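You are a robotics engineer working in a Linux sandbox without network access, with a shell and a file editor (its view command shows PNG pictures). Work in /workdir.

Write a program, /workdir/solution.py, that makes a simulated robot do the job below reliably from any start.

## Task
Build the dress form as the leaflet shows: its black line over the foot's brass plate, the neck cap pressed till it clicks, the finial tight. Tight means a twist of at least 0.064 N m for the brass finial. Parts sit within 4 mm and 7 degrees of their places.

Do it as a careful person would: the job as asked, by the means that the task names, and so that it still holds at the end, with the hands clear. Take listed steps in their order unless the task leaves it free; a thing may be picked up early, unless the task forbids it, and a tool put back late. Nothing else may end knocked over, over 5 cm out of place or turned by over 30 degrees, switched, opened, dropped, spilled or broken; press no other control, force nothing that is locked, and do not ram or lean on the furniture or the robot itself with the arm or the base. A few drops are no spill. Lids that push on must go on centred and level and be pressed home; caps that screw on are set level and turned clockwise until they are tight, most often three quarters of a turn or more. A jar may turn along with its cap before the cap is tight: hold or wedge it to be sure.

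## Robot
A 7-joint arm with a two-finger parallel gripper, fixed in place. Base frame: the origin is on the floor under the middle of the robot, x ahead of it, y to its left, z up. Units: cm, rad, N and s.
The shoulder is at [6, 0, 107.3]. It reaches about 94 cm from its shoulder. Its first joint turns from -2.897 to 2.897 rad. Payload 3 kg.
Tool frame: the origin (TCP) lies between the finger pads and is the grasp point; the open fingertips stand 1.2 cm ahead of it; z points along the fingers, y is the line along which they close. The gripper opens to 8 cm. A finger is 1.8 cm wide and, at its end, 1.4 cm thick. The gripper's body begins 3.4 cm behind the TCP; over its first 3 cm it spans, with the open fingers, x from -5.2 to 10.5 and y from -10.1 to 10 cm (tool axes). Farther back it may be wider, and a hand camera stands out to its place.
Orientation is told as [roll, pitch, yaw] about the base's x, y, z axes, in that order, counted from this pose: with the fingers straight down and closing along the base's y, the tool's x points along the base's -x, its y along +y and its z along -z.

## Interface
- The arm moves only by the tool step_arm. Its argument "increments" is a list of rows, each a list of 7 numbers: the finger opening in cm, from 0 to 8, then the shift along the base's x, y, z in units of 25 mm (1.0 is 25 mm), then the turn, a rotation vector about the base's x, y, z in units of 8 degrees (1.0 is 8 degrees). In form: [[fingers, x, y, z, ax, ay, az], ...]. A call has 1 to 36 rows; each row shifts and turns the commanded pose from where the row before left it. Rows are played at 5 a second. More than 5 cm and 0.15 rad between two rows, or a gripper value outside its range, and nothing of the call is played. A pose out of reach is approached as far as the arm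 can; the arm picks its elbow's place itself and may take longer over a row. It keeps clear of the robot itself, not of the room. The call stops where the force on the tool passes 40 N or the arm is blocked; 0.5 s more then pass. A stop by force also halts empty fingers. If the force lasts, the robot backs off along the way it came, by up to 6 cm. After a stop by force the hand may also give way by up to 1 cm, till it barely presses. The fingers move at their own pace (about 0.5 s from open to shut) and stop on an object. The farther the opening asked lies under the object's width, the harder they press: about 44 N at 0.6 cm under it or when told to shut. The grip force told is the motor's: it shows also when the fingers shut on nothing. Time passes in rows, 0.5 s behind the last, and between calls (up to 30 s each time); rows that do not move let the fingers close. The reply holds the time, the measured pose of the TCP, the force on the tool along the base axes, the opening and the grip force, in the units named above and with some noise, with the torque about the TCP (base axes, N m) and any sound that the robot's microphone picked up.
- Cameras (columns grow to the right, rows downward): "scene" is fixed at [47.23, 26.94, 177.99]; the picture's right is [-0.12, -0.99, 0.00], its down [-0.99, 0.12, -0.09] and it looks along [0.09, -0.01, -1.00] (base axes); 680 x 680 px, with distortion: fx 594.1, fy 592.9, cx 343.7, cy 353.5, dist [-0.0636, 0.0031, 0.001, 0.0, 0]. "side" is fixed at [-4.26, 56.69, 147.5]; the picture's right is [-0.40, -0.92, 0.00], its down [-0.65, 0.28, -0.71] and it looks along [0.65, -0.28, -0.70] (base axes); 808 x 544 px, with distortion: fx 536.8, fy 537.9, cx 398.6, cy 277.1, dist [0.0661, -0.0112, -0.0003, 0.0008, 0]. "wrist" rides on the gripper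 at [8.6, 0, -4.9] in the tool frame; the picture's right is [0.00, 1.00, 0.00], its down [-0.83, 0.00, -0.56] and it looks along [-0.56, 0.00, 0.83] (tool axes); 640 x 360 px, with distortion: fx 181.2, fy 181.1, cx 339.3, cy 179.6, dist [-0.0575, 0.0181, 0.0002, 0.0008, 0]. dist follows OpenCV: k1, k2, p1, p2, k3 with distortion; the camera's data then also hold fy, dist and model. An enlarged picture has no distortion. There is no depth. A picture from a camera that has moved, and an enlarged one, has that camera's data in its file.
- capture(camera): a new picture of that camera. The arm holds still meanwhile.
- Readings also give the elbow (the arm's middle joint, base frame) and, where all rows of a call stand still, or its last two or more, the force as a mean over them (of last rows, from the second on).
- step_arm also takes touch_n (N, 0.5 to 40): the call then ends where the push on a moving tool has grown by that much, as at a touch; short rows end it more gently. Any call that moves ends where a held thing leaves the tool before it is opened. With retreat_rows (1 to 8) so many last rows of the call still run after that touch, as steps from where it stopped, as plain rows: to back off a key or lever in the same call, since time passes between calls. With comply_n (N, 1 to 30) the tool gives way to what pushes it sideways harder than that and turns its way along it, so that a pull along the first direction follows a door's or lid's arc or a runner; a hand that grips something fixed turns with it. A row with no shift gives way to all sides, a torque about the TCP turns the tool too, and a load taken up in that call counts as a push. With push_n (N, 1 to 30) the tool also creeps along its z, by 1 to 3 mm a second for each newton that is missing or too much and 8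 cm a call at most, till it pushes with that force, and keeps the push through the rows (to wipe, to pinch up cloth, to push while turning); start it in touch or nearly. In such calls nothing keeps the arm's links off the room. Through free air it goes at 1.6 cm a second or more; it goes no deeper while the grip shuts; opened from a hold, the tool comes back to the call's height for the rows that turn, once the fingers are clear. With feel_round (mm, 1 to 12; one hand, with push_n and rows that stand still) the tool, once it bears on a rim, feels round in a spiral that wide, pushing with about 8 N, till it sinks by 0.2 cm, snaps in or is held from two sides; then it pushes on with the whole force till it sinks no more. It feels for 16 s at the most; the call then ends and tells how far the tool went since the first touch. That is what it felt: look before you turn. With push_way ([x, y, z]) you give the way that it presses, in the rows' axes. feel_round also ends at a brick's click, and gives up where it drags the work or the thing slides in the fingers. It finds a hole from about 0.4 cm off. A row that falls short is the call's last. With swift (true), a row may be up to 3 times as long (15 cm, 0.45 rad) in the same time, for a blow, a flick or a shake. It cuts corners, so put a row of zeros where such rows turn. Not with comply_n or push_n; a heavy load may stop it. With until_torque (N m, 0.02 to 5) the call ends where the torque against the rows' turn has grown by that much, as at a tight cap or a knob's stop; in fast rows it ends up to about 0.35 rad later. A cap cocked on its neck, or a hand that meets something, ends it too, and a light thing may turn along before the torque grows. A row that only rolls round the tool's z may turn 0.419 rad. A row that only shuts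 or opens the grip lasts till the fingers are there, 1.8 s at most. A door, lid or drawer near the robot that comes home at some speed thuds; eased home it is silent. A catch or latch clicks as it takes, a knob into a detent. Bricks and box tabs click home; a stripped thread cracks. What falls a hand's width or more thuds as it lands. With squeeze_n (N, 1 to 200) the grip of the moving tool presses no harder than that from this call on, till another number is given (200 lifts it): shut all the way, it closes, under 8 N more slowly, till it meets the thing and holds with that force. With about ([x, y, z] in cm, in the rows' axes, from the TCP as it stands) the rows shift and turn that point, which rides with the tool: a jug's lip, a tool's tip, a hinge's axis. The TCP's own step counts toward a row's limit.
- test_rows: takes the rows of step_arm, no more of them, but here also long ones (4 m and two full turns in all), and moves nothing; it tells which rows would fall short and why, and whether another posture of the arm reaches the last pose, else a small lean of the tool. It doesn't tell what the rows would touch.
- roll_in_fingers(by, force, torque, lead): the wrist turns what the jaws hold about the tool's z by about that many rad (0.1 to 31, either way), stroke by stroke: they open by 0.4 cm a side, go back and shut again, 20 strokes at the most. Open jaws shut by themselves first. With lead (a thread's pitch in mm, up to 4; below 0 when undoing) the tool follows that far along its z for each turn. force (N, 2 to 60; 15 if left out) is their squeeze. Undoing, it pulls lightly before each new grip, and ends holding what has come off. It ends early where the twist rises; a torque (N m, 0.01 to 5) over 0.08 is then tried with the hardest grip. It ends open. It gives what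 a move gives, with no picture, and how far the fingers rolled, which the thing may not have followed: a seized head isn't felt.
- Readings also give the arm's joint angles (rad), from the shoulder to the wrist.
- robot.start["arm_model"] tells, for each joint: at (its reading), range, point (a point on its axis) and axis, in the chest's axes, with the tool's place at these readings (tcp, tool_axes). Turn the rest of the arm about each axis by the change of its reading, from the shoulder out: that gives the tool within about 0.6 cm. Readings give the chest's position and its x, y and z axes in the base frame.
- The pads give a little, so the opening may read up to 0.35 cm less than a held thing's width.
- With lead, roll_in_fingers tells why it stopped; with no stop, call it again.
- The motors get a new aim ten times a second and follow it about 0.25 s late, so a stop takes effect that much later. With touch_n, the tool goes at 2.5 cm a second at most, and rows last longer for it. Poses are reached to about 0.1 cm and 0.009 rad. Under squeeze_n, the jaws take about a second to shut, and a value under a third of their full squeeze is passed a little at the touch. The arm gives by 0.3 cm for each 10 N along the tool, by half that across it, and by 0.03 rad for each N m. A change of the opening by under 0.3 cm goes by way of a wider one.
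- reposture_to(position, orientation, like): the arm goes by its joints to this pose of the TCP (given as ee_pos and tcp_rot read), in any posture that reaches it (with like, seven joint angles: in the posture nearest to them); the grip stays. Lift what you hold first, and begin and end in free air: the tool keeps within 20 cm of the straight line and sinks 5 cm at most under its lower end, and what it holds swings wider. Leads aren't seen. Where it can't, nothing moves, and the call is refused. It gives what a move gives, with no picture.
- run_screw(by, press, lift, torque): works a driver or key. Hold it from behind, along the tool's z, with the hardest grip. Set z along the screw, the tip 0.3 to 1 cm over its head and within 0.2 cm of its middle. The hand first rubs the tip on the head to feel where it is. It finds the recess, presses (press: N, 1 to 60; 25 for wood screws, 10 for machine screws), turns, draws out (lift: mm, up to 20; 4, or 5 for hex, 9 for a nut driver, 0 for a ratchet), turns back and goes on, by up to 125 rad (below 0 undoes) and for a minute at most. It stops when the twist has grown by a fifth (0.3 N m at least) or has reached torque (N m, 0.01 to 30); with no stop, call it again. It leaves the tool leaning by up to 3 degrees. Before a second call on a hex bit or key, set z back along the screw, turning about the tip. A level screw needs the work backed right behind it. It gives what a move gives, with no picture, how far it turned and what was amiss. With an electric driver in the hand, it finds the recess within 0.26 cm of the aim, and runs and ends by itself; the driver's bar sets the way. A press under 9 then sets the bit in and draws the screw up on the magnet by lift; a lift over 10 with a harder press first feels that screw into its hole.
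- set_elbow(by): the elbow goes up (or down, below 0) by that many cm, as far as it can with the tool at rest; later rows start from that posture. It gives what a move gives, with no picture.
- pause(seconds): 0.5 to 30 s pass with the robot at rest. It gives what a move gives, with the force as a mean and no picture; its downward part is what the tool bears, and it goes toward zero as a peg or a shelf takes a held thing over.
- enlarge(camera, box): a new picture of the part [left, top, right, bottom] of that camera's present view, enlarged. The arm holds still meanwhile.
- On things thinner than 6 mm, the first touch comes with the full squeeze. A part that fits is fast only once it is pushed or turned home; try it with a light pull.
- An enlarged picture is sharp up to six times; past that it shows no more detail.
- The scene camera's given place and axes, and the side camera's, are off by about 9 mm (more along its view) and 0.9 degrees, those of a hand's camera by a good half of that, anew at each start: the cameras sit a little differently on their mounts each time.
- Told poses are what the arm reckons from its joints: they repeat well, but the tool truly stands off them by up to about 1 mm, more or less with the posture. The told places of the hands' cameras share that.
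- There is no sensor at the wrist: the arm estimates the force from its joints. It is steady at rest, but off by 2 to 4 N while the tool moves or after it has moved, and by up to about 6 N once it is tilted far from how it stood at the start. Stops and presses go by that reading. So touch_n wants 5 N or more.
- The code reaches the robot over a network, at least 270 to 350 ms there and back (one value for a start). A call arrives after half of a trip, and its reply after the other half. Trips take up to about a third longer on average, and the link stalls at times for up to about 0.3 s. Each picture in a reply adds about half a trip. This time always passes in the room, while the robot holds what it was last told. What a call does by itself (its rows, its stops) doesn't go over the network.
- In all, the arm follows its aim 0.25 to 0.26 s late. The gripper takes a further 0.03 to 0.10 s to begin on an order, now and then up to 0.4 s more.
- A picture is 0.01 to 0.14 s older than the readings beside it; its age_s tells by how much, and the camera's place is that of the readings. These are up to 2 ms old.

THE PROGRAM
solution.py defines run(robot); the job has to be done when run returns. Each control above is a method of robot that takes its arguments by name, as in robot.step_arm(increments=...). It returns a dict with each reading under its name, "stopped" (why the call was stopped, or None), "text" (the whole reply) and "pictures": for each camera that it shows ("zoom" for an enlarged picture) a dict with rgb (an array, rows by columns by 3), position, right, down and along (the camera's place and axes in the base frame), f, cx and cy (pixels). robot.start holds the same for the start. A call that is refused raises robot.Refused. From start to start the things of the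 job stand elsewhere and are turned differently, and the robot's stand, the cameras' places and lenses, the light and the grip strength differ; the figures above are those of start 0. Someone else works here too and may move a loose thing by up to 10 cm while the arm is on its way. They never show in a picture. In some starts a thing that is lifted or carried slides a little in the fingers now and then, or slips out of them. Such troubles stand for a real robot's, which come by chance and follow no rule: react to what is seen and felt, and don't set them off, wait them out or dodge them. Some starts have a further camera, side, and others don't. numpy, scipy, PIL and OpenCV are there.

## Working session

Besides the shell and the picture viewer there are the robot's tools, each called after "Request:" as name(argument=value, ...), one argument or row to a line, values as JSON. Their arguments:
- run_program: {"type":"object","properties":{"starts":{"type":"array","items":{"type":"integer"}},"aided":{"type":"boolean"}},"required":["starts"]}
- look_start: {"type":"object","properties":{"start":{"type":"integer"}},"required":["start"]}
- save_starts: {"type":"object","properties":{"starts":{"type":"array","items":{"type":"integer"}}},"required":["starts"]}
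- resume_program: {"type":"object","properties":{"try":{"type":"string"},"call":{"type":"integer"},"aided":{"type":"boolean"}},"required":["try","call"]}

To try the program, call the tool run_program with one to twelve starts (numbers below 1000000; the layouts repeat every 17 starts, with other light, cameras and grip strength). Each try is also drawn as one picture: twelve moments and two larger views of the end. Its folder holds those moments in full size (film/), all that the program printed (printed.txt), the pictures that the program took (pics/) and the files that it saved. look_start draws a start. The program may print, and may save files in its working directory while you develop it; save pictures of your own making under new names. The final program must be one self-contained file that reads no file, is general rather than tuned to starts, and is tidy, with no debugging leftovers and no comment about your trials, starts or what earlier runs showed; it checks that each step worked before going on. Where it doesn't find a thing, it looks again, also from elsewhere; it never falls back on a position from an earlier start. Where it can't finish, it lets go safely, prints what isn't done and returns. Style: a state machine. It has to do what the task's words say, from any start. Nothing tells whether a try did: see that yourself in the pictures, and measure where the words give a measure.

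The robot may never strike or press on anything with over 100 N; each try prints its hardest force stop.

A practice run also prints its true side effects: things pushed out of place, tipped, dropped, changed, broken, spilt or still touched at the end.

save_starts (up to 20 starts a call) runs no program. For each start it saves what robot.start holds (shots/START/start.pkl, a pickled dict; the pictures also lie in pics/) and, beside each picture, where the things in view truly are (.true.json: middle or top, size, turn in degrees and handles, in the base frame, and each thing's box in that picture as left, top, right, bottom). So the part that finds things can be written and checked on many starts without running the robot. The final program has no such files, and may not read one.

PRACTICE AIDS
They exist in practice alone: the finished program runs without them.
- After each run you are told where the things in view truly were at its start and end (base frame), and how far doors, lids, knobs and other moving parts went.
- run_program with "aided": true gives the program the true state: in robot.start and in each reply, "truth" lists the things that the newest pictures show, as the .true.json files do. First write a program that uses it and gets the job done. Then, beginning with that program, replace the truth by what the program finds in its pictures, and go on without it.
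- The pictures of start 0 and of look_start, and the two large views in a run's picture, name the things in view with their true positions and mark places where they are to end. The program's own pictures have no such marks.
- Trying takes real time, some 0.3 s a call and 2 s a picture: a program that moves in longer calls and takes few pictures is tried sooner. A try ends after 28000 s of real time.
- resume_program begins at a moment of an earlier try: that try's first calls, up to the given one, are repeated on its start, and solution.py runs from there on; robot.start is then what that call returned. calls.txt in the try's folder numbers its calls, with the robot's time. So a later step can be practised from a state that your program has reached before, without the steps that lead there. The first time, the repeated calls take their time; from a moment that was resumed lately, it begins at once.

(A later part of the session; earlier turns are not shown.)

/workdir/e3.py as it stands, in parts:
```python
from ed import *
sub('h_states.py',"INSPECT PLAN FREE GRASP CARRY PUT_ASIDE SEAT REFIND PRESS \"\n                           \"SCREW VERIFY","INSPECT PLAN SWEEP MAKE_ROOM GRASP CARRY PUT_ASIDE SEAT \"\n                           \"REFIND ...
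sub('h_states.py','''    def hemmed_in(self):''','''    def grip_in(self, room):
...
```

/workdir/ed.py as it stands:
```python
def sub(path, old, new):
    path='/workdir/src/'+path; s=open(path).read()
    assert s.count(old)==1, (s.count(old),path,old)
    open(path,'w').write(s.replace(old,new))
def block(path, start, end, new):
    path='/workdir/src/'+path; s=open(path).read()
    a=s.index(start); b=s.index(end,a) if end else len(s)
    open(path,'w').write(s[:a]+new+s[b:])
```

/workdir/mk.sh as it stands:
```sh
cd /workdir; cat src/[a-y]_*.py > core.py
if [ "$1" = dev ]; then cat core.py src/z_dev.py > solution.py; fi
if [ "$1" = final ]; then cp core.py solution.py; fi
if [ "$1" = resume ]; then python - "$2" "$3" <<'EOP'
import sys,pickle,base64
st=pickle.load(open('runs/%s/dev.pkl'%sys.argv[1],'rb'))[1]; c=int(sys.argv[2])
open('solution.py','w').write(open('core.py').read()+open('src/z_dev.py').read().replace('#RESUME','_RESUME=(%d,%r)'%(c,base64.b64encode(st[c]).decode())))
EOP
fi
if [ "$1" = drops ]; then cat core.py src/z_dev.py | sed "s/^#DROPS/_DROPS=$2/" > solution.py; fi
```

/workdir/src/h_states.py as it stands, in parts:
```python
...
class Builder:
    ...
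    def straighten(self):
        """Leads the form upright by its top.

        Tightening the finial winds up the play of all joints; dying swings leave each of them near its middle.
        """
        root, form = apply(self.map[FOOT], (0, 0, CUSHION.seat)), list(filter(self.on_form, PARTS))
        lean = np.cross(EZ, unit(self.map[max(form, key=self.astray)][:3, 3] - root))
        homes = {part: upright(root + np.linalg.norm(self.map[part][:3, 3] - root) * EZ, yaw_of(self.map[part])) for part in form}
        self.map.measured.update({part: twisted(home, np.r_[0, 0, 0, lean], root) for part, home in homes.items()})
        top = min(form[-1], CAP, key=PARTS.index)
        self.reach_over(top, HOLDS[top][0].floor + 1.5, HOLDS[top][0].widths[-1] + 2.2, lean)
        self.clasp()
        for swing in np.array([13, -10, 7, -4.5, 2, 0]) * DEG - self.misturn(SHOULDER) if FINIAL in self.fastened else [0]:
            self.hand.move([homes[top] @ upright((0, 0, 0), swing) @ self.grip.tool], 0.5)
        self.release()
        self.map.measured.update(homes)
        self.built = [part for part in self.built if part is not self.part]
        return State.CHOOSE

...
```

Request:
run_program(
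  starts=[500,502,504,510],
  aided=true,
)

```text
start 500: the program ran to its end; ended at 975 s after 465 calls; force stops 0; side effects: none; picture: runs/034_start500/film.png
truly, at the start (base frame, cm): dress form foot middle [63.1, 30.3, 75.2], turned 158.0 degrees; pin cushion middle [37.5, 24.9, 74.9], turned 14.0 degrees; turned post middle [47.2, 41.5, 79.6], turned -45.0 degrees; oval plate middle [23.8, 49.6, 76.2], turned 28.0 degrees; hip section middle [82.7, 17.9, 78.2], turned -3.0 degrees; waist section middle [55.8, 43.7, 78.1], turned 139.0 degrees; bust section middle [79.0, 1.3, 77.9], turned -70.0 degrees; shoulder section middle [34.4, 41.3, 78.1], turned -168.0 degrees; neck cap middle [56.0, 15.3, 75.1], turned -58.0 degrees; brass finial middle [66.8, 1.8, 76.2], turned -135.0 degrees; dress form parts board middle [41.5, 47.2, 75.2], turned -45.0 degrees
truly, at the end (base frame, cm): dress form foot middle [63.1, 30.3, 75.2], turned 158.0 degrees; pin cushion middle [63.2, 30.3, 77.3], turned -53.0 degrees; turned post middle [63.1, 30.3, 79.5], turned -23.0 degrees; oval plate middle [63.1, 30.3, 84.0], turned 158.0 degrees; hip section middle [63.0, 30.1, 86.9], turned 157.0 degrees; waist section middle [63.0, 30.2, 91.6], turned 157.0 degrees; bust section middle [63.2, 30.6, 96.0], turned 158.0 degrees; shoulder section middle [63.1, 30.3, 100.4], turned 159.0 degrees; neck cap middle [63.1, 30.2, 104.0], turned -35.0 degrees; brass finial middle [63.1, 30.2, 105.7], turned 178.0 degrees
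finial, grasp: it is no longer where it was measured
finial, inspect: it is not where it was thought to be
The dress form is built.
real 1097 s, clock 975, calls 465

start 502: the program ran to its end; ended at 1111 s after 508 calls; force stops 0; side effects: none; picture: runs/034_start502/film.png
truly, at the start (base frame, cm): dress form foot middle [50.8, 26.7, 75.2], turned 55.0 degrees; pin cushion middle [53.0, 50.9, 75.7], turned -59.0 degrees; turned post middle [43.2, 45.3, 79.6], turned -47.0 degrees; oval plate middle [33.9, 51.1, 76.2], turned 121.0 degrees; hip section middle [87.2, 12.3, 78.2], turned 99.0 degrees; waist section middle [29.2, 64.7, 77.9], turned 105.0 degrees; bust section middle [65.6, 21.6, 77.9], turned -46.0 degrees; shoulder section middle [18.8, 50.2, 78.1], turned -80.0 degrees; neck cap middle [64.5, -2.0, 75.7], turned -160.0 degrees; brass finial middle [76.4, -3.2, 76.2], turned -31.0 degrees; dress form parts board middle [37.8, 51.2, 75.2], turned -47.0 degrees
truly, at the end (base frame, cm): dress form foot middle [50.8, 26.7, 75.2], turned 55.0 degrees; pin cushion middle [50.8, 26.6, 77.3], turned -109.0 degrees; turned post middle [50.8, 26.7, 79.5], turned 55.0 degrees; oval plate middle [50.8, 26.7, 84.0], turned 54.0 degrees; hip section middle [50.6, 26.8, 86.9], turned 52.0 degrees; waist section middle [50.7, 26.8, 91.6], turned 52.0 degrees; bust section middle [51.1, 26.6, 96.0], turned 54.0 degrees; shoulder section middle [50.8, 26.7, 100.4], turned 55.0 degrees; neck cap middle [50.7, 26.8, 104.0], turned -8.0 degrees; brass finial middle [50.7, 26.8, 105.7], turned -126.0 degrees
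oval plate, grasp: it is no longer where it was measured
oval plate, inspect: it is not where it was thought to be
bust section, seat: it did not go onto its seat
The dress form is built.
real 1210 s, clock 1110, calls 508

start 504: the program ran to its end; ended at 990 s after 433 calls; force stops 0; side effects: none; picture: runs/034_start504/film.png
truly, at the start (base frame, cm): dress form foot middle [57.7, 28.1, 75.2], turned 155.0 degrees; pin cushion middle [44.5, 59.0, 75.7], turned -44.0 degrees; turned post middle [47.2, 41.5, 79.6], turned -45.0 degrees; oval plate middle [27.8, 47.6, 76.2], turned 158.0 degrees; hip section middle [74.8, 19.8, 78.2], turned 99.0 degrees; waist section middle [34.6, 62.2, 77.9], turned -110.0 degrees; bust section middle [45.9, 18.5, 77.1], turned 132.0 degrees; shoulder section middle [51.3, 49.4, 78.1], turned -21.0 degrees; neck cap middle [73.3, 8.6, 75.9], turned 23.0 degrees; brass finial middle [56.3, 8.7, 75.4], turned 31.0 degrees; dress form parts board middle [41.5, 47.2, 75.2], turned -45.0 degrees
truly, at the end (base frame, cm): dress form foot middle [57.7, 28.1, 75.2], turned 155.0 degrees; pin cushion middle [57.6, 28.1, 77.3], turned -173.0 degrees; turned post middle [57.7, 28.1, 79.5], turned -24.0 degrees; oval plate middle [57.7, 28.1, 84.0], turned 155.0 degrees; hip section middle [57.6, 27.9, 86.9], turned 153.0 degrees; waist section middle [57.7, 28.0, 91.6], turned 153.0 degrees; bust section middle [57.8, 28.4, 96.0], turned 155.0 degrees; shoulder section middle [57.8, 28.2, 100.4], turned 155.0 degrees; neck cap middle [57.7, 28.1, 104.0], turned 88.0 degrees; brass finial middle [57.7, 28.1, 105.7], turned 21.0 degrees
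The dress form is built.
real 1102 s, clock 990, calls 433

start 510: the program ran to its end; ended at 988 s after 442 calls; force stops 0; side effects: none; picture: runs/034_start510/film.png
truly, at the start (base frame, cm): dress form foot middle [60.0, 36.6, 75.2], turned 71.0 degrees; pin cushion middle [53.7, 52.5, 75.7], turned -72.0 degrees; turned post middle [47.0, 48.9, 79.6], turned -45.0 degrees; oval plate middle [39.0, 61.2, 76.2], turned -147.0 degrees; hip section middle [82.1, 8.5, 78.2], turned -114.0 degrees; waist section middle [27.3, 41.8, 77.3], turned 155.0 degrees; bust section middle [71.5, 25.2, 77.9], turned 110.0 degrees; shoulder section middle [51.1, 68.6, 77.8], turned -102.0 degrees; neck cap middle [58.0, 10.2, 75.1], turned 83.0 degrees; brass finial middle [90.9, 21.5, 76.2], turned -8.0 degrees
truly, at the end (base frame, cm): dress form foot middle [60.0, 36.6, 75.2], turned 71.0 degrees; pin cushion middle [60.0, 36.6, 77.3], turned -104.0 degrees; turned post middle [60.0, 36.6, 79.5], turned 71.0 degrees; oval plate middle [60.0, 36.6, 84.0], turned 71.0 degrees; hip section middle [59.8, 36.8, 86.9], turned 70.0 degrees; waist section middle [60.0, 36.7, 91.6], turned 70.0 degrees; bust section middle [60.4, 36.6, 96.0], turned 71.0 degrees; shoulder section middle [60.1, 36.8, 100.4], turned 73.0 degrees; neck cap middle [60.0, 36.8, 104.2], turned 62.0 degrees; brass finial middle [60.0, 36.8, 105.8], turned 109.0 degrees
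bust section, grasp: it is no longer where it was measured
bust section, inspect: it is not where it was thought to be
The dress form is built.
real 1085 s, clock 988, calls 442
```

```bash
cd /workdir && for s in 500 502 504 510; do echo "=== $s"; awk '/SEAT neck cap/{p=1} p' runs/034_start$s/log.txt | grep -E "^== .*(PRESS|SCREW|VERIFY|STRAIGHTEN|SEAT|FINISH)|snap|turned_in_form|TRUTH (tool|PRESS|SCREW|VERIFY|FINISH)|torque" | sed 's/post [-0-9]* ([^)]*) //; s/oval/pl/; s/ ([^)]*) \(hip\|wais\|bust\|shou\)/ \1/g; s/fit turned_in_form//; s/ section//; s/tilt.*//' | cut -c1-170; done
```

```text
=== 500
== #299 t=563 real 564 SEAT neck cap  j3 0.12 dq 0.11 
   TRUTH tool yaw 70.4 [ 63.12  30.35 108.75] pl -2 hip  -2 wais -1 bust -1 shou 0 (0.1 0.2 25.2) neck 167 (0.0 0.1 29.0) fini 67 (3.7 -28.4 1.0)
== #314 t=585 real 594 PRESS neck cap  j3 0.15 dq 0.14 
   TRUTH PRESS pl -2 hip  -2 wais -1 bust -1 shou 0 (0.1 0.2 25.2) neck 167 (0.0 0.1 29.0) fini 67 (3.7 -28.4 1.0)
     #320 step_arm {'push_n': 24} [63.3, 30.55, 105.52] F [-2.2, 1.9, 23.7] open 1.08 heard: snap
== #384 t=706 real 705 SEAT finial  j3 0.08 dq 0.08 
   TRUTH tool yaw 0.3 [ 63.24  30.41 111.13] pl -2 hip  -2 wais -1 bust -1 shou 0 (0.1 0.1 25.2) neck 167 (0.1 0.0 28.8) fini 20 (0.1 0.0 31.1)
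== #399 t=726 real 729 SCREW finial  j3 0.09 dq 0.09 
   TRUTH SCREW pl -2 hip  -2 wais -1 bust -1 shou 0 (0.1 0.1 25.2) neck 167 (0.1 0.0 28.8) fini 20 (0.1 0.0 31.1)
     #406 roll_in_fingers {'by': 8, 'force': 15, 'torque': 0.1, 'lead': 1.0} [63.15, 30.32, 106.49] F [-0.7, 0.5, -0.4] open 3.5 fingers rolled: 7.994 | strokes: 4
     #408 roll_in_fingers {'by': 8, 'force': 15, 'torque': 0.1, 'lead': 1.0} [63.23, 30.43, 106.43] F [0.4, 0.1, -0.4] open 3.5 fingers rolled: 7.994 | strokes: 4
     #410 roll_in_fingers {'by': 8, 'force': 15, 'torque': 0.1, 'lead': 1.0} [63.18, 30.38, 106.38] F [0.1, -0.1, -0.7] open 3.53 fingers rolled: 7.994 | strokes: 4
     #412 roll_in_fingers {'by': 8, 'force': 15, 'torque': 0.1, 'lead': 1.0} [63.29, 30.41, 106.24] F [0.4, 1.2, 0.1] open 3.5 fingers rolled: 7.994 | strokes: 4
     #414 roll_in_fingers {'by': 8, 'force': 15, 'torque': 0.1, 'lead': 1.0} [63.33, 30.4, 106.28] F [0.4, 0.1, -0.4] open 3.53 fingers rolled: 6.056 | strokes: 5 | stopp
   TRUTH tool yaw 28.4 [ 63.3  30.3 110.7] pl -9 hip  -11 wais -14 bust -16 shou -19 (0.1 0.1 25.2) neck 148 (0.0 0.0 28.8) fini 1 (0.0 0.0 30.5)
== #423 t=913 real 1018 VERIFY finial  j3 -0.04 dq 0.05 
   TRUTH VERIFY pl -9 hip  -11 wais -14 bust -16 shou -19 (0.1 0.1 25.2) neck 148 (0.0 0.0 28.8) fini 1 (0.0 0.0 30.5)
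    shoulder [0.57 0.66] moved [ 0.   -0.05 -0.03] -0.9 err [ 0.06  0.   -0.07] yaw -0.3 
    bust [0.4  0.58] moved [-0.05 -0.01 -0.01] -1.2 err [ 0.13  0.03 -0.03] yaw 1.7 
    waist [0.36 0.47] moved [ 0.   -0.05  0.  ] -2.9 err [ 0.19  0.03 -0.05] yaw -0.5 
    hip [0.64 0.64] moved [-0.06 -0.06 -0.01] -3.5 err [ 0.05  0.09 -0.06] yaw -0.4 
    pl plate [0.5 0.5] moved [-0.    0.06  0.  ] 0.7 err [0.11 0.1  0.03] yaw 3.1 
== #430 t=923 real 1028 STRAIGHTEN finial  j3 0.07 dq 0.07 
   TRUTH tool yaw 15.2 [ 63.15  30.27 104.46] pl 9 hip  8 wais 9 bust 11 shou 14 (0.2 -0.4 25.3) neck -179 (0.2 -0.6 28.9) fini 34 (0.2 -0.7 30.6)
   TRUTH tool yaw 172.1 [ 63.11  30.29 104.41] pl -6 hip  -7 wais -7 bust -7 shou -9 (0.0 -0.5 25.2) neck 157 (-0.1 -0.6 28.9) fini 10 (-0.1 -0.7 30.5)
   TRUTH tool yaw 55.1 [ 63.09  30.35 104.43] pl 5 hip  4 wais 4 bust 5 shou 7 (0.1 -0.4 25.2) neck 174 (0.1 -0.6 28.9) fini 27 (0.1 -0.6 30.6)
   TRUTH tool yaw -2.0 [ 63.19  30.32 104.4 ] pl -2 hip  -3 wais -3 bust -1 shou -3 (0.1 -0.4 25.2) neck 163 (0.0 -0.6 28.9) fini 16 (0.0 -0.7 30.5)
   TRUTH tool yaw 167.8 [ 63.14  30.32 104.43] pl 0 hip  -1 wais -1 bust 0 shou 3 (0.1 -0.4 25.2) neck 169 (0.0 -0.6 28.9) fini 22 (0.0 -0.6 30.6)
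   TRUTH tool yaw 151.5 [ 63.15  30.29 104.46] pl 0 hip  -1 wais -1 bust 0 shou 1 (0.1 -0.4 25.3) neck 167 (0.0 -0.6 28.9) fini 20 (0.0 -0.7 30.6)
   TRUTH tool yaw 151.5 [ 63.11  30.26 108.98] pl 0 hip  -1 wais -1 bust 0 shou 1 (0.0 0.0 25.2) neck 167 (0.0 -0.1 28.8) fini 20 (0.0 -0.1 30.5)
== #455 t=957 real 1085 VERIFY finial  j3 0.07 dq 0.07 
   TRUTH VERIFY pl 0 hip  -1 wais -1 bust 0 shou 1 (0.0 0.0 25.2) neck 167 (0.0 -0.1 28.8) fini 20 (0.0 -0.1 30.5)
    shoulder [0.58 0.75] moved [ 0.   -0.07  0.  ] -0.2 err [ 0.06  0.03 -0.06] yaw -0.5 
    bust [0.37 0.54] moved [-0.   -0.08 -0.01] 2.2 err [ 0.07  0.   -0.04] yaw -0.1 
    waist [0.26 0.59] moved [-0.01 -0.01 -0.  ] 1.7 err [ 0.1   0.07 -0.06] yaw 0.2 
    hip [0.62 0.69] moved [ 0.    0.01 -0.01] -0.1 err [ 0.07  0.08 -0.07] yaw -0.6 
    pl plate [0.57 0.67] moved [ 0.04  0.04 -0.  ] 1.7 err [0.07 0.04 0.03] yaw -0.2 
== #463 t=968 real 1094 FINISH finial  j3 0.01 dq 0.01 
   TRUTH FINISH pl 0 hip  -1 wais -1 bust 0 shou 1 (0.0 0.0 25.2) neck 167 (0.0 -0.1 28.8) fini 20 (0.0 -0.1 30.5)
=== 502
== #385 t=748 real 724 SEAT neck cap  j3 0.32 dq 0.32 
   TRUTH tool yaw 162.5 [ 50.58  26.65 108.89] pl 3 hip  2 wais 1 bust 1 shou 0 (0.1 0.0 25.2) neck -62 (0.0 0.1 29.0) fini -131 (22.4 -19.3 1.0)
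== #403 t=777 real 754 PRESS neck cap  j3 -0.06 dq 0.07 
   TRUTH PRESS pl 3 hip  2 wais 1 bust 1 shou 0 (0.1 0.0 25.2) neck -62 (0.0 0.1 29.0) fini -131 (22.4 -19.3 1.0)
     #409 step_arm {'push_n': 24} [50.82, 26.92, 105.5] F [0.0, -1.3, 23.7] open 1.08 heard: snap
== #437 t=842 real 806 SEAT finial  j3 0.11 dq 0.11 
   TRUTH tool yaw 115.6 [ 50.75  26.78 111.02] pl 3 hip  2 wais 1 bust 1 shou 1 (0.2 0.0 25.2) neck -62 (0.1 0.0 28.8) fini -180 (0.1 0.0 31.1)
== #452 t=864 real 833 SCREW finial  j3 -0.17 dq 0.19 
   TRUTH SCREW pl 3 hip  2 wais 1 bust 1 shou 1 (0.2 0.0 25.2) neck -62 (0.1 0.0 28.8) fini -180 (0.1 0.0 31.1)
     #458 roll_in_fingers {'by': 8, 'force': 15, 'torque': 0.1, 'lead': 1.0} [50.87, 26.73, 106.54] F [1.0, -1.6, -0.9] open 3.52 fingers rolled: 7.994 | strokes: 4
     #460 roll_in_fingers {'by': 8, 'force': 15, 'torque': 0.1, 'lead': 1.0} [50.84, 26.65, 106.4] F [1.8, -0.3, -1.2] open 3.52 fingers rolled: 7.994 | strokes: 4
     #462 roll_in_fingers {'by': 8, 'force': 15, 'torque': 0.1, 'lead': 1.0} [50.77, 26.71, 106.25] F [0.4, -1.3, -0.2] open 3.52 fingers rolled: 7.994 | strokes: 4
     #464 roll_in_fingers {'by': 8, 'force': 15, 'torque': 0.1, 'lead': 1.0} [50.82, 26.71, 106.17] F [0.0, -0.3, 0.5] open 3.52 fingers rolled: 7.994 | strokes: 4
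     #466 roll_in_fingers {'by': 8, 'force': 15, 'torque': 0.1, 'lead': 1.0} [50.86, 26.87, 106.16] F [1.6, -0.3, -1.3] open 3.52 fingers rolled: 6.161 | strokes: 5 | sto
   TRUTH tool yaw 132.4 [ 50.86  26.76 110.67] pl -8 hip  -11 wais -13 bust -16 shou -18 (0.1 -0.1 25.2) neck -81 (0.0 0.0 28.8) fini 161 (0.0 0.0 30.5)
== #474 t=1051 real 1128 VERIFY finial  j3 0.07 dq 0.07 
   TRUTH VERIFY pl -8 hip  -11 wais -13 bust -16 shou -18 (0.1 -0.1 25.2) neck -81 (0.0 0.0 28.8) fini 161 (0.0 0.0 30.5)
    shoulder [0.7  0.79] moved [ 0.02 -0.08 -0.02] -0.4 err [-0.05 -0.   -0.04] yaw 0.1 
    bust [0.47 0.59] moved [-0.02 -0.01  0.01] 1.0 err [-0.06  0.01 -0.04] yaw -0.1 
    waist [0.43 0.58] moved [-0.03 -0.01  0.01] -1.2 err [-0.05  0.07 -0.04] yaw -0.9 
    hip [0.64 0.75] moved [-0.01 -0.03 -0.  ] -0.4 err [-0.07 -0.02 -0.04] yaw 0.7 
    pl plate [0.68 0.63] moved [ 0.01 -0.01  0.  ] -1.5 err [-0.09 -0.05  0.05] yaw -0.4 
== #478 t=1059 real 1135 STRAIGHTEN finial  j3 -0.18 dq 0.19 
   TRUTH tool yaw 0.0 [ 50.75  26.67 104.45] pl 9 hip  7 wais 7 bust 10 shou 12 (0.0 0.1 25.2) neck -50 (-0.1 0.2 28.9) fini -169 (-0.1 0.2 30.5)
   TRUTH tool yaw -95.9 [ 50.74  26.71 104.44] pl -11 hip  -13 wais -13 bust -11 shou -11 (0.1 0.1 25.2) neck -73 (0.0 0.2 28.8) fini 168 (0.0 0.2 30.5)
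   TRUTH tool yaw 0.0 [ 50.76  26.67 104.44] pl 6 hip  4 wais 4 bust 6 shou 7 (0.0 0.1 25.2) neck -56 (-0.1 0.2 28.8) fini -174 (-0.1 0.2 30.5)
   TRUTH tool yaw -0.4 [ 50.69  26.66 104.45] pl -5 hip  -8 wais -7 bust -6 shou -5 (0.0 0.1 25.2) neck -68 (-0.1 0.2 28.8) fini 174 (-0.1 0.2 30.5)
   TRUTH tool yaw -83.7 [ 50.75  26.68 104.42] pl 1 hip  -1 wais -1 bust 1 shou 1 (0.0 0.1 25.2) neck -61 (-0.1 0.2 28.8) fini -179 (-0.1 0.2 30.5)
   TRUTH tool yaw -85.6 [ 50.74  26.68 104.42] pl -1 hip  -3 wais -3 bust -1 shou 0 (0.0 0.1 25.2) neck -63 (-0.1 0.2 28.8) fini 179 (-0.1 0.2 30.5)
   TRUTH tool yaw -85.6 [ 50.7   26.65 108.76] pl -1 hip  -3 wais -3 bust -1 shou 0 (0.0 0.0 25.2) neck -63 (-0.1 0.1 28.8) fini 179 (-0.1 0.1 30.5)
== #503 t=1095 real 1198 VERIFY finial  j3 0.01 dq 0.01 
   TRUTH VERIFY pl -1 hip  -3 wais -3 bust -1 shou 0 (0.0 0.0 25.2) neck -63 (-0.1 0.1 28.8) fini 179 (-0.1 0.1 30.5)
    shoulder [0.84 0.66] moved [-0.02  0.12  0.01] -2.4 err [ 0.01  0.04 -0.03] yaw -0.3 
    bust [0.71 0.52] moved [-0.02  0.13  0.  ] -1.1 err [-0.05 -0.03 -0.04] yaw -0.2 
    waist [0.63 0.24] moved [-0.02  0.07  0.  ] -1.4 err [-0.01 -0.03 -0.04] yaw 1.7 
    hip [0.75 0.61] moved [-0.04  0.04  0.01] -0.1 err [-0.02  0.02 -0.04] yaw 0.6 
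    pl plate [0.65 0.66] moved [-0.05  0.02  0.  ] -0.8 err [-0.12 -0.    0.05] yaw -0.2 
== #507 t=1102 real 1205 FINISH finial  j3 0.15 dq 0.15 
   TRUTH FINISH pl -1 hip  -3 wais -3 bust -1 shou 0 (0.0 0.0 25.2) neck -63 (-0.1 0.1 28.8) fini 179 (-0.1 0.1 30.5)
=== 504
== #310 t=632 real 606 SEAT neck cap  j3 0.01 dq 0.01 
   TRUTH tool yaw 40.8 [ 58.53  28.83 108.8 ] pl 0 hip  1 wais 0 bust -1 shou 0 (0.1 0.1 25.2) neck -67 (0.0 0.0 29.0) fini -124 (-1.4 -19.4 0.2)
== #325 t=657 real 637 PRESS neck cap  j3 -0.08 dq 0.09 
   TRUTH PRESS pl 0 hip  1 wais 0 bust -1 shou 0 (0.1 0.1 25.2) neck -67 (0.0 0.0 29.0) fini -124 (-1.4 -19.4 0.2)
     #331 step_arm {'push_n': 24} [57.85, 28.21, 105.46] F [-1.8, -2.1, 23.8] open 1.08 heard: snap
== #354 t=713 real 686 SEAT finial  j3 0.15 dq 0.15 
   TRUTH tool yaw -101.7 [ 57.79  28.13 111.07] pl 0 hip  1 wais 0 bust -1 shou 0 (0.2 0.1 25.2) neck -67 (0.1 0.0 28.8) fini -134 (0.1 0.0 31.1)
== #369 t=734 real 712 SCREW finial  j3 0.04 dq 0.03 
   TRUTH SCREW pl 0 hip  1 wais 0 bust -1 shou 0 (0.2 0.1 25.2) neck -67 (0.1 0.0 28.8) fini -134 (0.1 0.0 31.1)
     #375 roll_in_fingers {'by': 8, 'force': 15, 'torque': 0.1, 'lead': 1.0} [57.75, 28.07, 106.5] F [-0.3, -0.2, -0.1] open 3.5 fingers rolled: 7.994 | strokes: 4
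     #377 roll_in_fingers {'by': 8, 'force': 15, 'torque': 0.1, 'lead': 1.0} [57.72, 28.26, 106.45] F [0.0, -0.6, 0.6] open 3.53 fingers rolled: 7.994 | strokes: 4
     #379 roll_in_fingers {'by': 8, 'force': 15, 'torque': 0.1, 'lead': 1.0} [57.66, 28.14, 106.37] F [-1.0, -0.1, 0.2] open 3.53 fingers rolled: 7.994 | strokes: 4
     #381 roll_in_fingers {'by': 8, 'force': 15, 'torque': 0.1, 'lead': 1.0} [57.7, 28.26, 106.21] F [-0.1, -0.8, 0.6] open 3.53 fingers rolled: 7.994 | strokes: 4
     #383 roll_in_fingers {'by': 8, 'force': 15, 'torque': 0.1, 'lead': 1.0} [57.71, 28.1, 106.23] F [-1.0, -0.8, 0.0] open 3.53 fingers rolled: 6.161 | strokes: 5 | stop
   TRUTH tool yaw -70.8 [ 57.69  28.12 110.73] pl -8 hip  -10 wais -13 bust -16 shou -18 (0.1 0.1 25.2) neck -86 (0.0 0.0 28.8) fini -152 (0.0 0.0 30.5)
== #392 t=924 real 1016 VERIFY finial  j3 0.16 dq 0.16 
   TRUTH VERIFY pl -8 hip  -10 wais -13 bust -16 shou -18 (0.1 0.1 25.2) neck -86 (0.0 0.0 28.8) fini -152 (0.0 0.0 30.5)
    shoulder [0.69 0.62] moved [-0.08 -0.08 -0.01] -0.0 err [-0.05 -0.05 -0.02] yaw -0.2 
    bust [0.37 0.5 ] moved [-0.02 -0.06  0.  ] 1.8 err [ 0.05 -0.04 -0.02] yaw -1.4 
    waist [0.42 0.41] moved [-0.05 -0.01  0.  ] -0.3 err [ 0.03  0.09 -0.03] yaw 0.3 
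    hip [0.48 0.59] moved [-0.05 -0.03  0.  ] 0.4 err [ 0.07  0.11 -0.02] yaw -3.6 
    pl plate [0.52 0.51] moved [-0.06 -0.04  0.  ] 3.2 err [-0.03  0.01  0.08] yaw 0.6 
== #397 t=932 real 1024 STRAIGHTEN finial  j3 -0.06 dq 0.07 
   TRUTH tool yaw -75.8 [ 57.7   28.07 104.41] pl 10 hip  8 wais 8 bust 10 shou 13 (0.1 -0.1 25.2) neck -55 (0.1 -0.3 28.9) fini -122 (0.1 -0.3 30.5)
   TRUTH tool yaw -45.2 [ 57.74  28.02 104.39] pl -7 hip  -9 wais -10 bust -7 shou -10 (0.1 -0.2 25.2) neck -77 (0.0 -0.3 28.9) fini -144 (0.0 -0.3 30.5)
   TRUTH tool yaw -28.7 [ 57.64  28.18 104.4 ] pl 6 hip  4 wais 4 bust 6 shou 7 (0.0 0.0 25.2) neck -61 (0.0 -0.2 28.9) fini -127 (0.0 -0.2 30.5)
   TRUTH tool yaw -39.8 [ 57.72  28.   104.42] pl -3 hip  -4 wais -5 bust -3 shou -4 (0.1 -0.2 25.2) neck -72 (0.0 -0.3 28.9) fini -139 (0.0 -0.4 30.5)
   TRUTH tool yaw -176.7 [ 57.63  28.11 104.39] pl 1 hip  -1 wais -1 bust 1 shou 2 (0.0 -0.1 25.2) neck -66 (-0.1 -0.3 28.9) fini -132 (0.0 -0.3 30.5)
   TRUTH tool yaw -178.7 [ 57.63  28.11 104.38] pl 0 hip  -2 wais -2 bust 0 shou 0 (0.0 -0.1 25.2) neck -68 (-0.1 -0.3 28.9) fini -134 (-0.1 -0.3 30.5)
   TRUTH tool yaw 91.3 [ 57.68  28.08 108.92] pl 0 hip  -2 wais -2 bust 0 shou 0 (0.1 0.1 25.2) neck -67 (0.0 0.0 28.8) fini -134 (0.0 0.0 30.5)
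== #423 t=971 real 1090 VERIFY finial  j3 0.17 dq 0.18 
   TRUTH VERIFY pl 0 hip  -2 wais -2 bust 0 shou 0 (0.1 0.1 25.2) neck -67 (0.0 0.0 28.8) fini -134 (0.0 0.0 30.5)
    shoulder [0.7  0.72] moved [ 0.01 -0.   -0.02] 0.0 err [-0.07 -0.03 -0.04] yaw -0.1 
    bust [0.52 0.48] moved [-0.07 -0.06 -0.01] -3.1 err [-0.04 -0.01 -0.02] yaw 1.5 
    waist [0.36 0.35] moved [-0.05 -0.    0.  ] 0.7 err [-0.09  0.05 -0.03] yaw -0.0 
    hip [0.59 0.6 ] moved [-0.04  0.01 -0.01] -0.6 err [-0.04  0.06 -0.04] yaw -0.2 
    pl plate [0.4  0.54] moved [ 0.   -0.03 -0.  ] -0.2 err [-0.02 -0.04  0.08] yaw 0.5 
== #430 t=982 real 1099 FINISH finial  j3 -0.06 dq 0.07 
   TRUTH FINISH pl 0 hip  -2 wais -2 bust 0 shou 0 (0.1 0.1 25.2) neck -67 (0.0 0.0 28.8) fini -134 (0.0 0.0 30.5)
=== 510
== #317 t=622 real 605 SEAT neck cap  j3 0.05 dq 0.05 
     #326 step_arm {} [60.06, 36.52, 104.27] F [-0.6, 0.3, 1.2] open 5.08 heard: snap
   TRUTH tool yaw -99.9 [ 60.01  36.46 108.69] pl 1 hip  1 wais 1 bust 1 shou 1 (0.1 -0.1 25.2) neck -10 (0.0 0.0 29.0) fini -79 (30.9 -15.1 1.0)
== #332 t=647 real 635 PRESS neck cap  j3 0.12 dq 0.12 
   TRUTH PRESS pl 1 hip  1 wais 1 bust 1 shou 1 (0.1 -0.1 25.2) neck -10 (0.0 0.0 29.0) fini -79 (30.9 -15.1 1.0)
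== #363 t=712 real 689 SEAT finial  j3 0.02 dq 0.01 
   TRUTH tool yaw -47.9 [ 61.91  34.36 110.71] pl 1 hip  1 wais 1 bust 1 shou 1 (0.1 -0.1 25.2) neck -10 (0.0 0.0 29.0) fini 37 (0.0 0.0 31.2)
== #378 t=734 real 714 SCREW finial  j3 0.05 dq 0.05 
   TRUTH SCREW pl 1 hip  1 wais 1 bust 1 shou 1 (0.1 -0.1 25.2) neck -10 (0.0 0.0 29.0) fini 37 (0.0 0.0 31.2)
     #384 roll_in_fingers {'by': 8, 'force': 15, 'torque': 0.1, 'lead': 1.0} [60.11, 36.44, 106.65] F [-0.7, 0.2, 1.2] open 3.52 fingers rolled: 7.994 | strokes: 4
     #386 roll_in_fingers {'by': 8, 'force': 15, 'torque': 0.1, 'lead': 1.0} [60.02, 36.42, 106.57] F [-1.0, -0.3, 2.1] open 3.53 fingers rolled: 7.994 | strokes: 4
     #388 roll_in_fingers {'by': 8, 'force': 15, 'torque': 0.1, 'lead': 1.0} [60.13, 36.48, 106.45] F [0.3, -0.8, 1.0] open 3.53 fingers rolled: 7.994 | strokes: 4
     #390 roll_in_fingers {'by': 8, 'force': 15, 'torque': 0.1, 'lead': 1.0} [59.97, 36.58, 106.39] F [0.2, -0.4, 1.1] open 3.52 fingers rolled: 7.994 | strokes: 4
     #392 roll_in_fingers {'by': 8, 'force': 15, 'torque': 0.1, 'lead': 1.0} [60.06, 36.42, 106.23] F [-1.0, -0.4, 2.0] open 3.53 fingers rolled: 6.161 | strokes: 5 | sto
   TRUTH tool yaw -9.0 [ 60.04  36.41 110.74] pl -8 hip  -11 wais -13 bust -16 shou -19 (0.1 -0.1 25.2) neck -30 (0.0 0.0 29.0) fini 17 (0.0 0.0 30.6)
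== #401 t=923 real 1001 VERIFY finial  j3 -0.03 dq 0.03 
   TRUTH VERIFY pl -8 hip  -11 wais -13 bust -16 shou -19 (0.1 -0.1 25.2) neck -30 (0.0 0.0 29.0) fini 17 (0.0 0.0 30.6)
    shoulder [0.49 0.75] moved [-0.09  0.03 -0.  ] 1.6 err [-0.   -0.08 -0.09] yaw 0.3 
    bust [0.35 0.47] moved [ 0.07 -0.07 -0.  ] 0.3 err [ 0.02 -0.14 -0.03] yaw -0.6 
    waist [0.32 0.56] moved [ 0.03 -0.05 -0.  ] -0.7 err [ 0.09 -0.1  -0.05] yaw -0.4 
    hip [0.66 0.64] moved [ 0.01 -0.15 -0.02] 2.5 err [ 0.08 -0.16 -0.08] yaw 0.6 
    pl plate [0.53 0.61] moved [-0.02 -0.   -0.  ] 1.9 err [-0.01 -0.17  0.01] yaw 1.2 
== #407 t=934 real 1011 STRAIGHTEN finial  j3 -0.16 dq 0.17 
   TRUTH tool yaw -112.0 [ 60.01  36.52 104.55] pl 12 hip  11 wais 11 bust 12 shou 14 (-0.1 0.3 25.2) neck 3 (-0.2 0.4 29.0) fini 51 (-0.2 0.4 30.6)
   TRUTH tool yaw 179.1 [ 60.02  36.5  104.55] pl -10 hip  -11 wais -11 bust -10 shou -8 (0.1 0.3 25.2) neck -19 (0.0 0.4 29.0) fini 28 (0.0 0.4 30.6)
   TRUTH tool yaw 172.8 [ 60.1   36.52 104.56] pl 6 hip  5 wais 5 bust 6 shou 8 (0.1 0.3 25.2) neck -3 (-0.1 0.4 29.0) fini 45 (-0.1 0.4 30.6)
   TRUTH tool yaw 94.6 [ 59.95  36.58 104.56] pl -4 hip  -5 wais -5 bust -5 shou -2 (0.0 0.4 25.2) neck -13 (-0.1 0.5 29.0) fini 34 (-0.1 0.5 30.6)
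   TRUTH tool yaw -169.6 [ 60.04  36.51 104.57] pl 1 hip  1 wais 1 bust 1 shou 4 (0.0 0.3 25.2) neck -7 (-0.1 0.4 29.0) fini 40 (-0.1 0.4 30.6)
   TRUTH tool yaw 55.4 [ 60.    36.47 104.58] pl 0 hip  -1 wais -1 bust 0 shou 2 (0.0 0.3 25.2) neck -9 (-0.1 0.4 29.0) fini 38 (-0.1 0.4 30.6)
   TRUTH tool yaw 99.0 [ 59.95  36.58 108.82] pl 0 hip  -1 wais -1 bust 0 shou 2 (0.1 0.2 25.2) neck -9 (0.0 0.2 29.0) fini 38 (0.0 0.2 30.6)
== #432 t=968 real 1073 VERIFY finial  j3 0.07 dq 0.07 
   TRUTH VERIFY pl 0 hip  -1 wais -1 bust 0 shou 2 (0.1 0.2 25.2) neck -9 (0.0 0.2 29.0) fini 38 (0.0 0.2 30.6)
    shoulder [0.65 0.63] moved [0.07 0.15 0.01] 0.2 err [ 0.09 -0.16 -0.08] yaw 1.5 
    bust [0.37 0.6 ] moved [-0.04  0.03 -0.01] 1.9 err [-0.04 -0.17 -0.04] yaw 1.3 
    waist [0.39 0.6 ] moved [-0.01  0.07 -0.  ] 0.1 err [-0.02 -0.11 -0.05] yaw 5.7 
    hip [0.78 0.82] moved [ 0.01 -0.03 -0.01] 0.7 err [ 0.08 -0.27 -0.08] yaw 1.3 
    pl plate [0.69 0.64] moved [-0.04 -0.03 -0.  ] -0.6 err [-0.01 -0.12  0.  ] yaw 0.6 
== #440 t=982 real 1083 FINISH finial  j3 -0.03 dq 0.04 
   TRUTH FINISH pl 0 hip  -1 wais -1 bust 0 shou 2 (0.1 0.2 25.2) neck -9 (0.0 0.2 29.0) fini 38 (0.0 0.2 30.6)
```

```bash
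cd /workdir && python - <<'E'
from ed import sub
sub('h_states.py','np.array([13, -10, 7, -4.5, 2, 0])','np.array([13.5, -10.5, 7.5, -3.5, 3, 1])')
E
cp src_bak7/z_dev.py src/z_dev.py; sh mk.sh dev; python -c "import solution"
```

```text
(no output)
```

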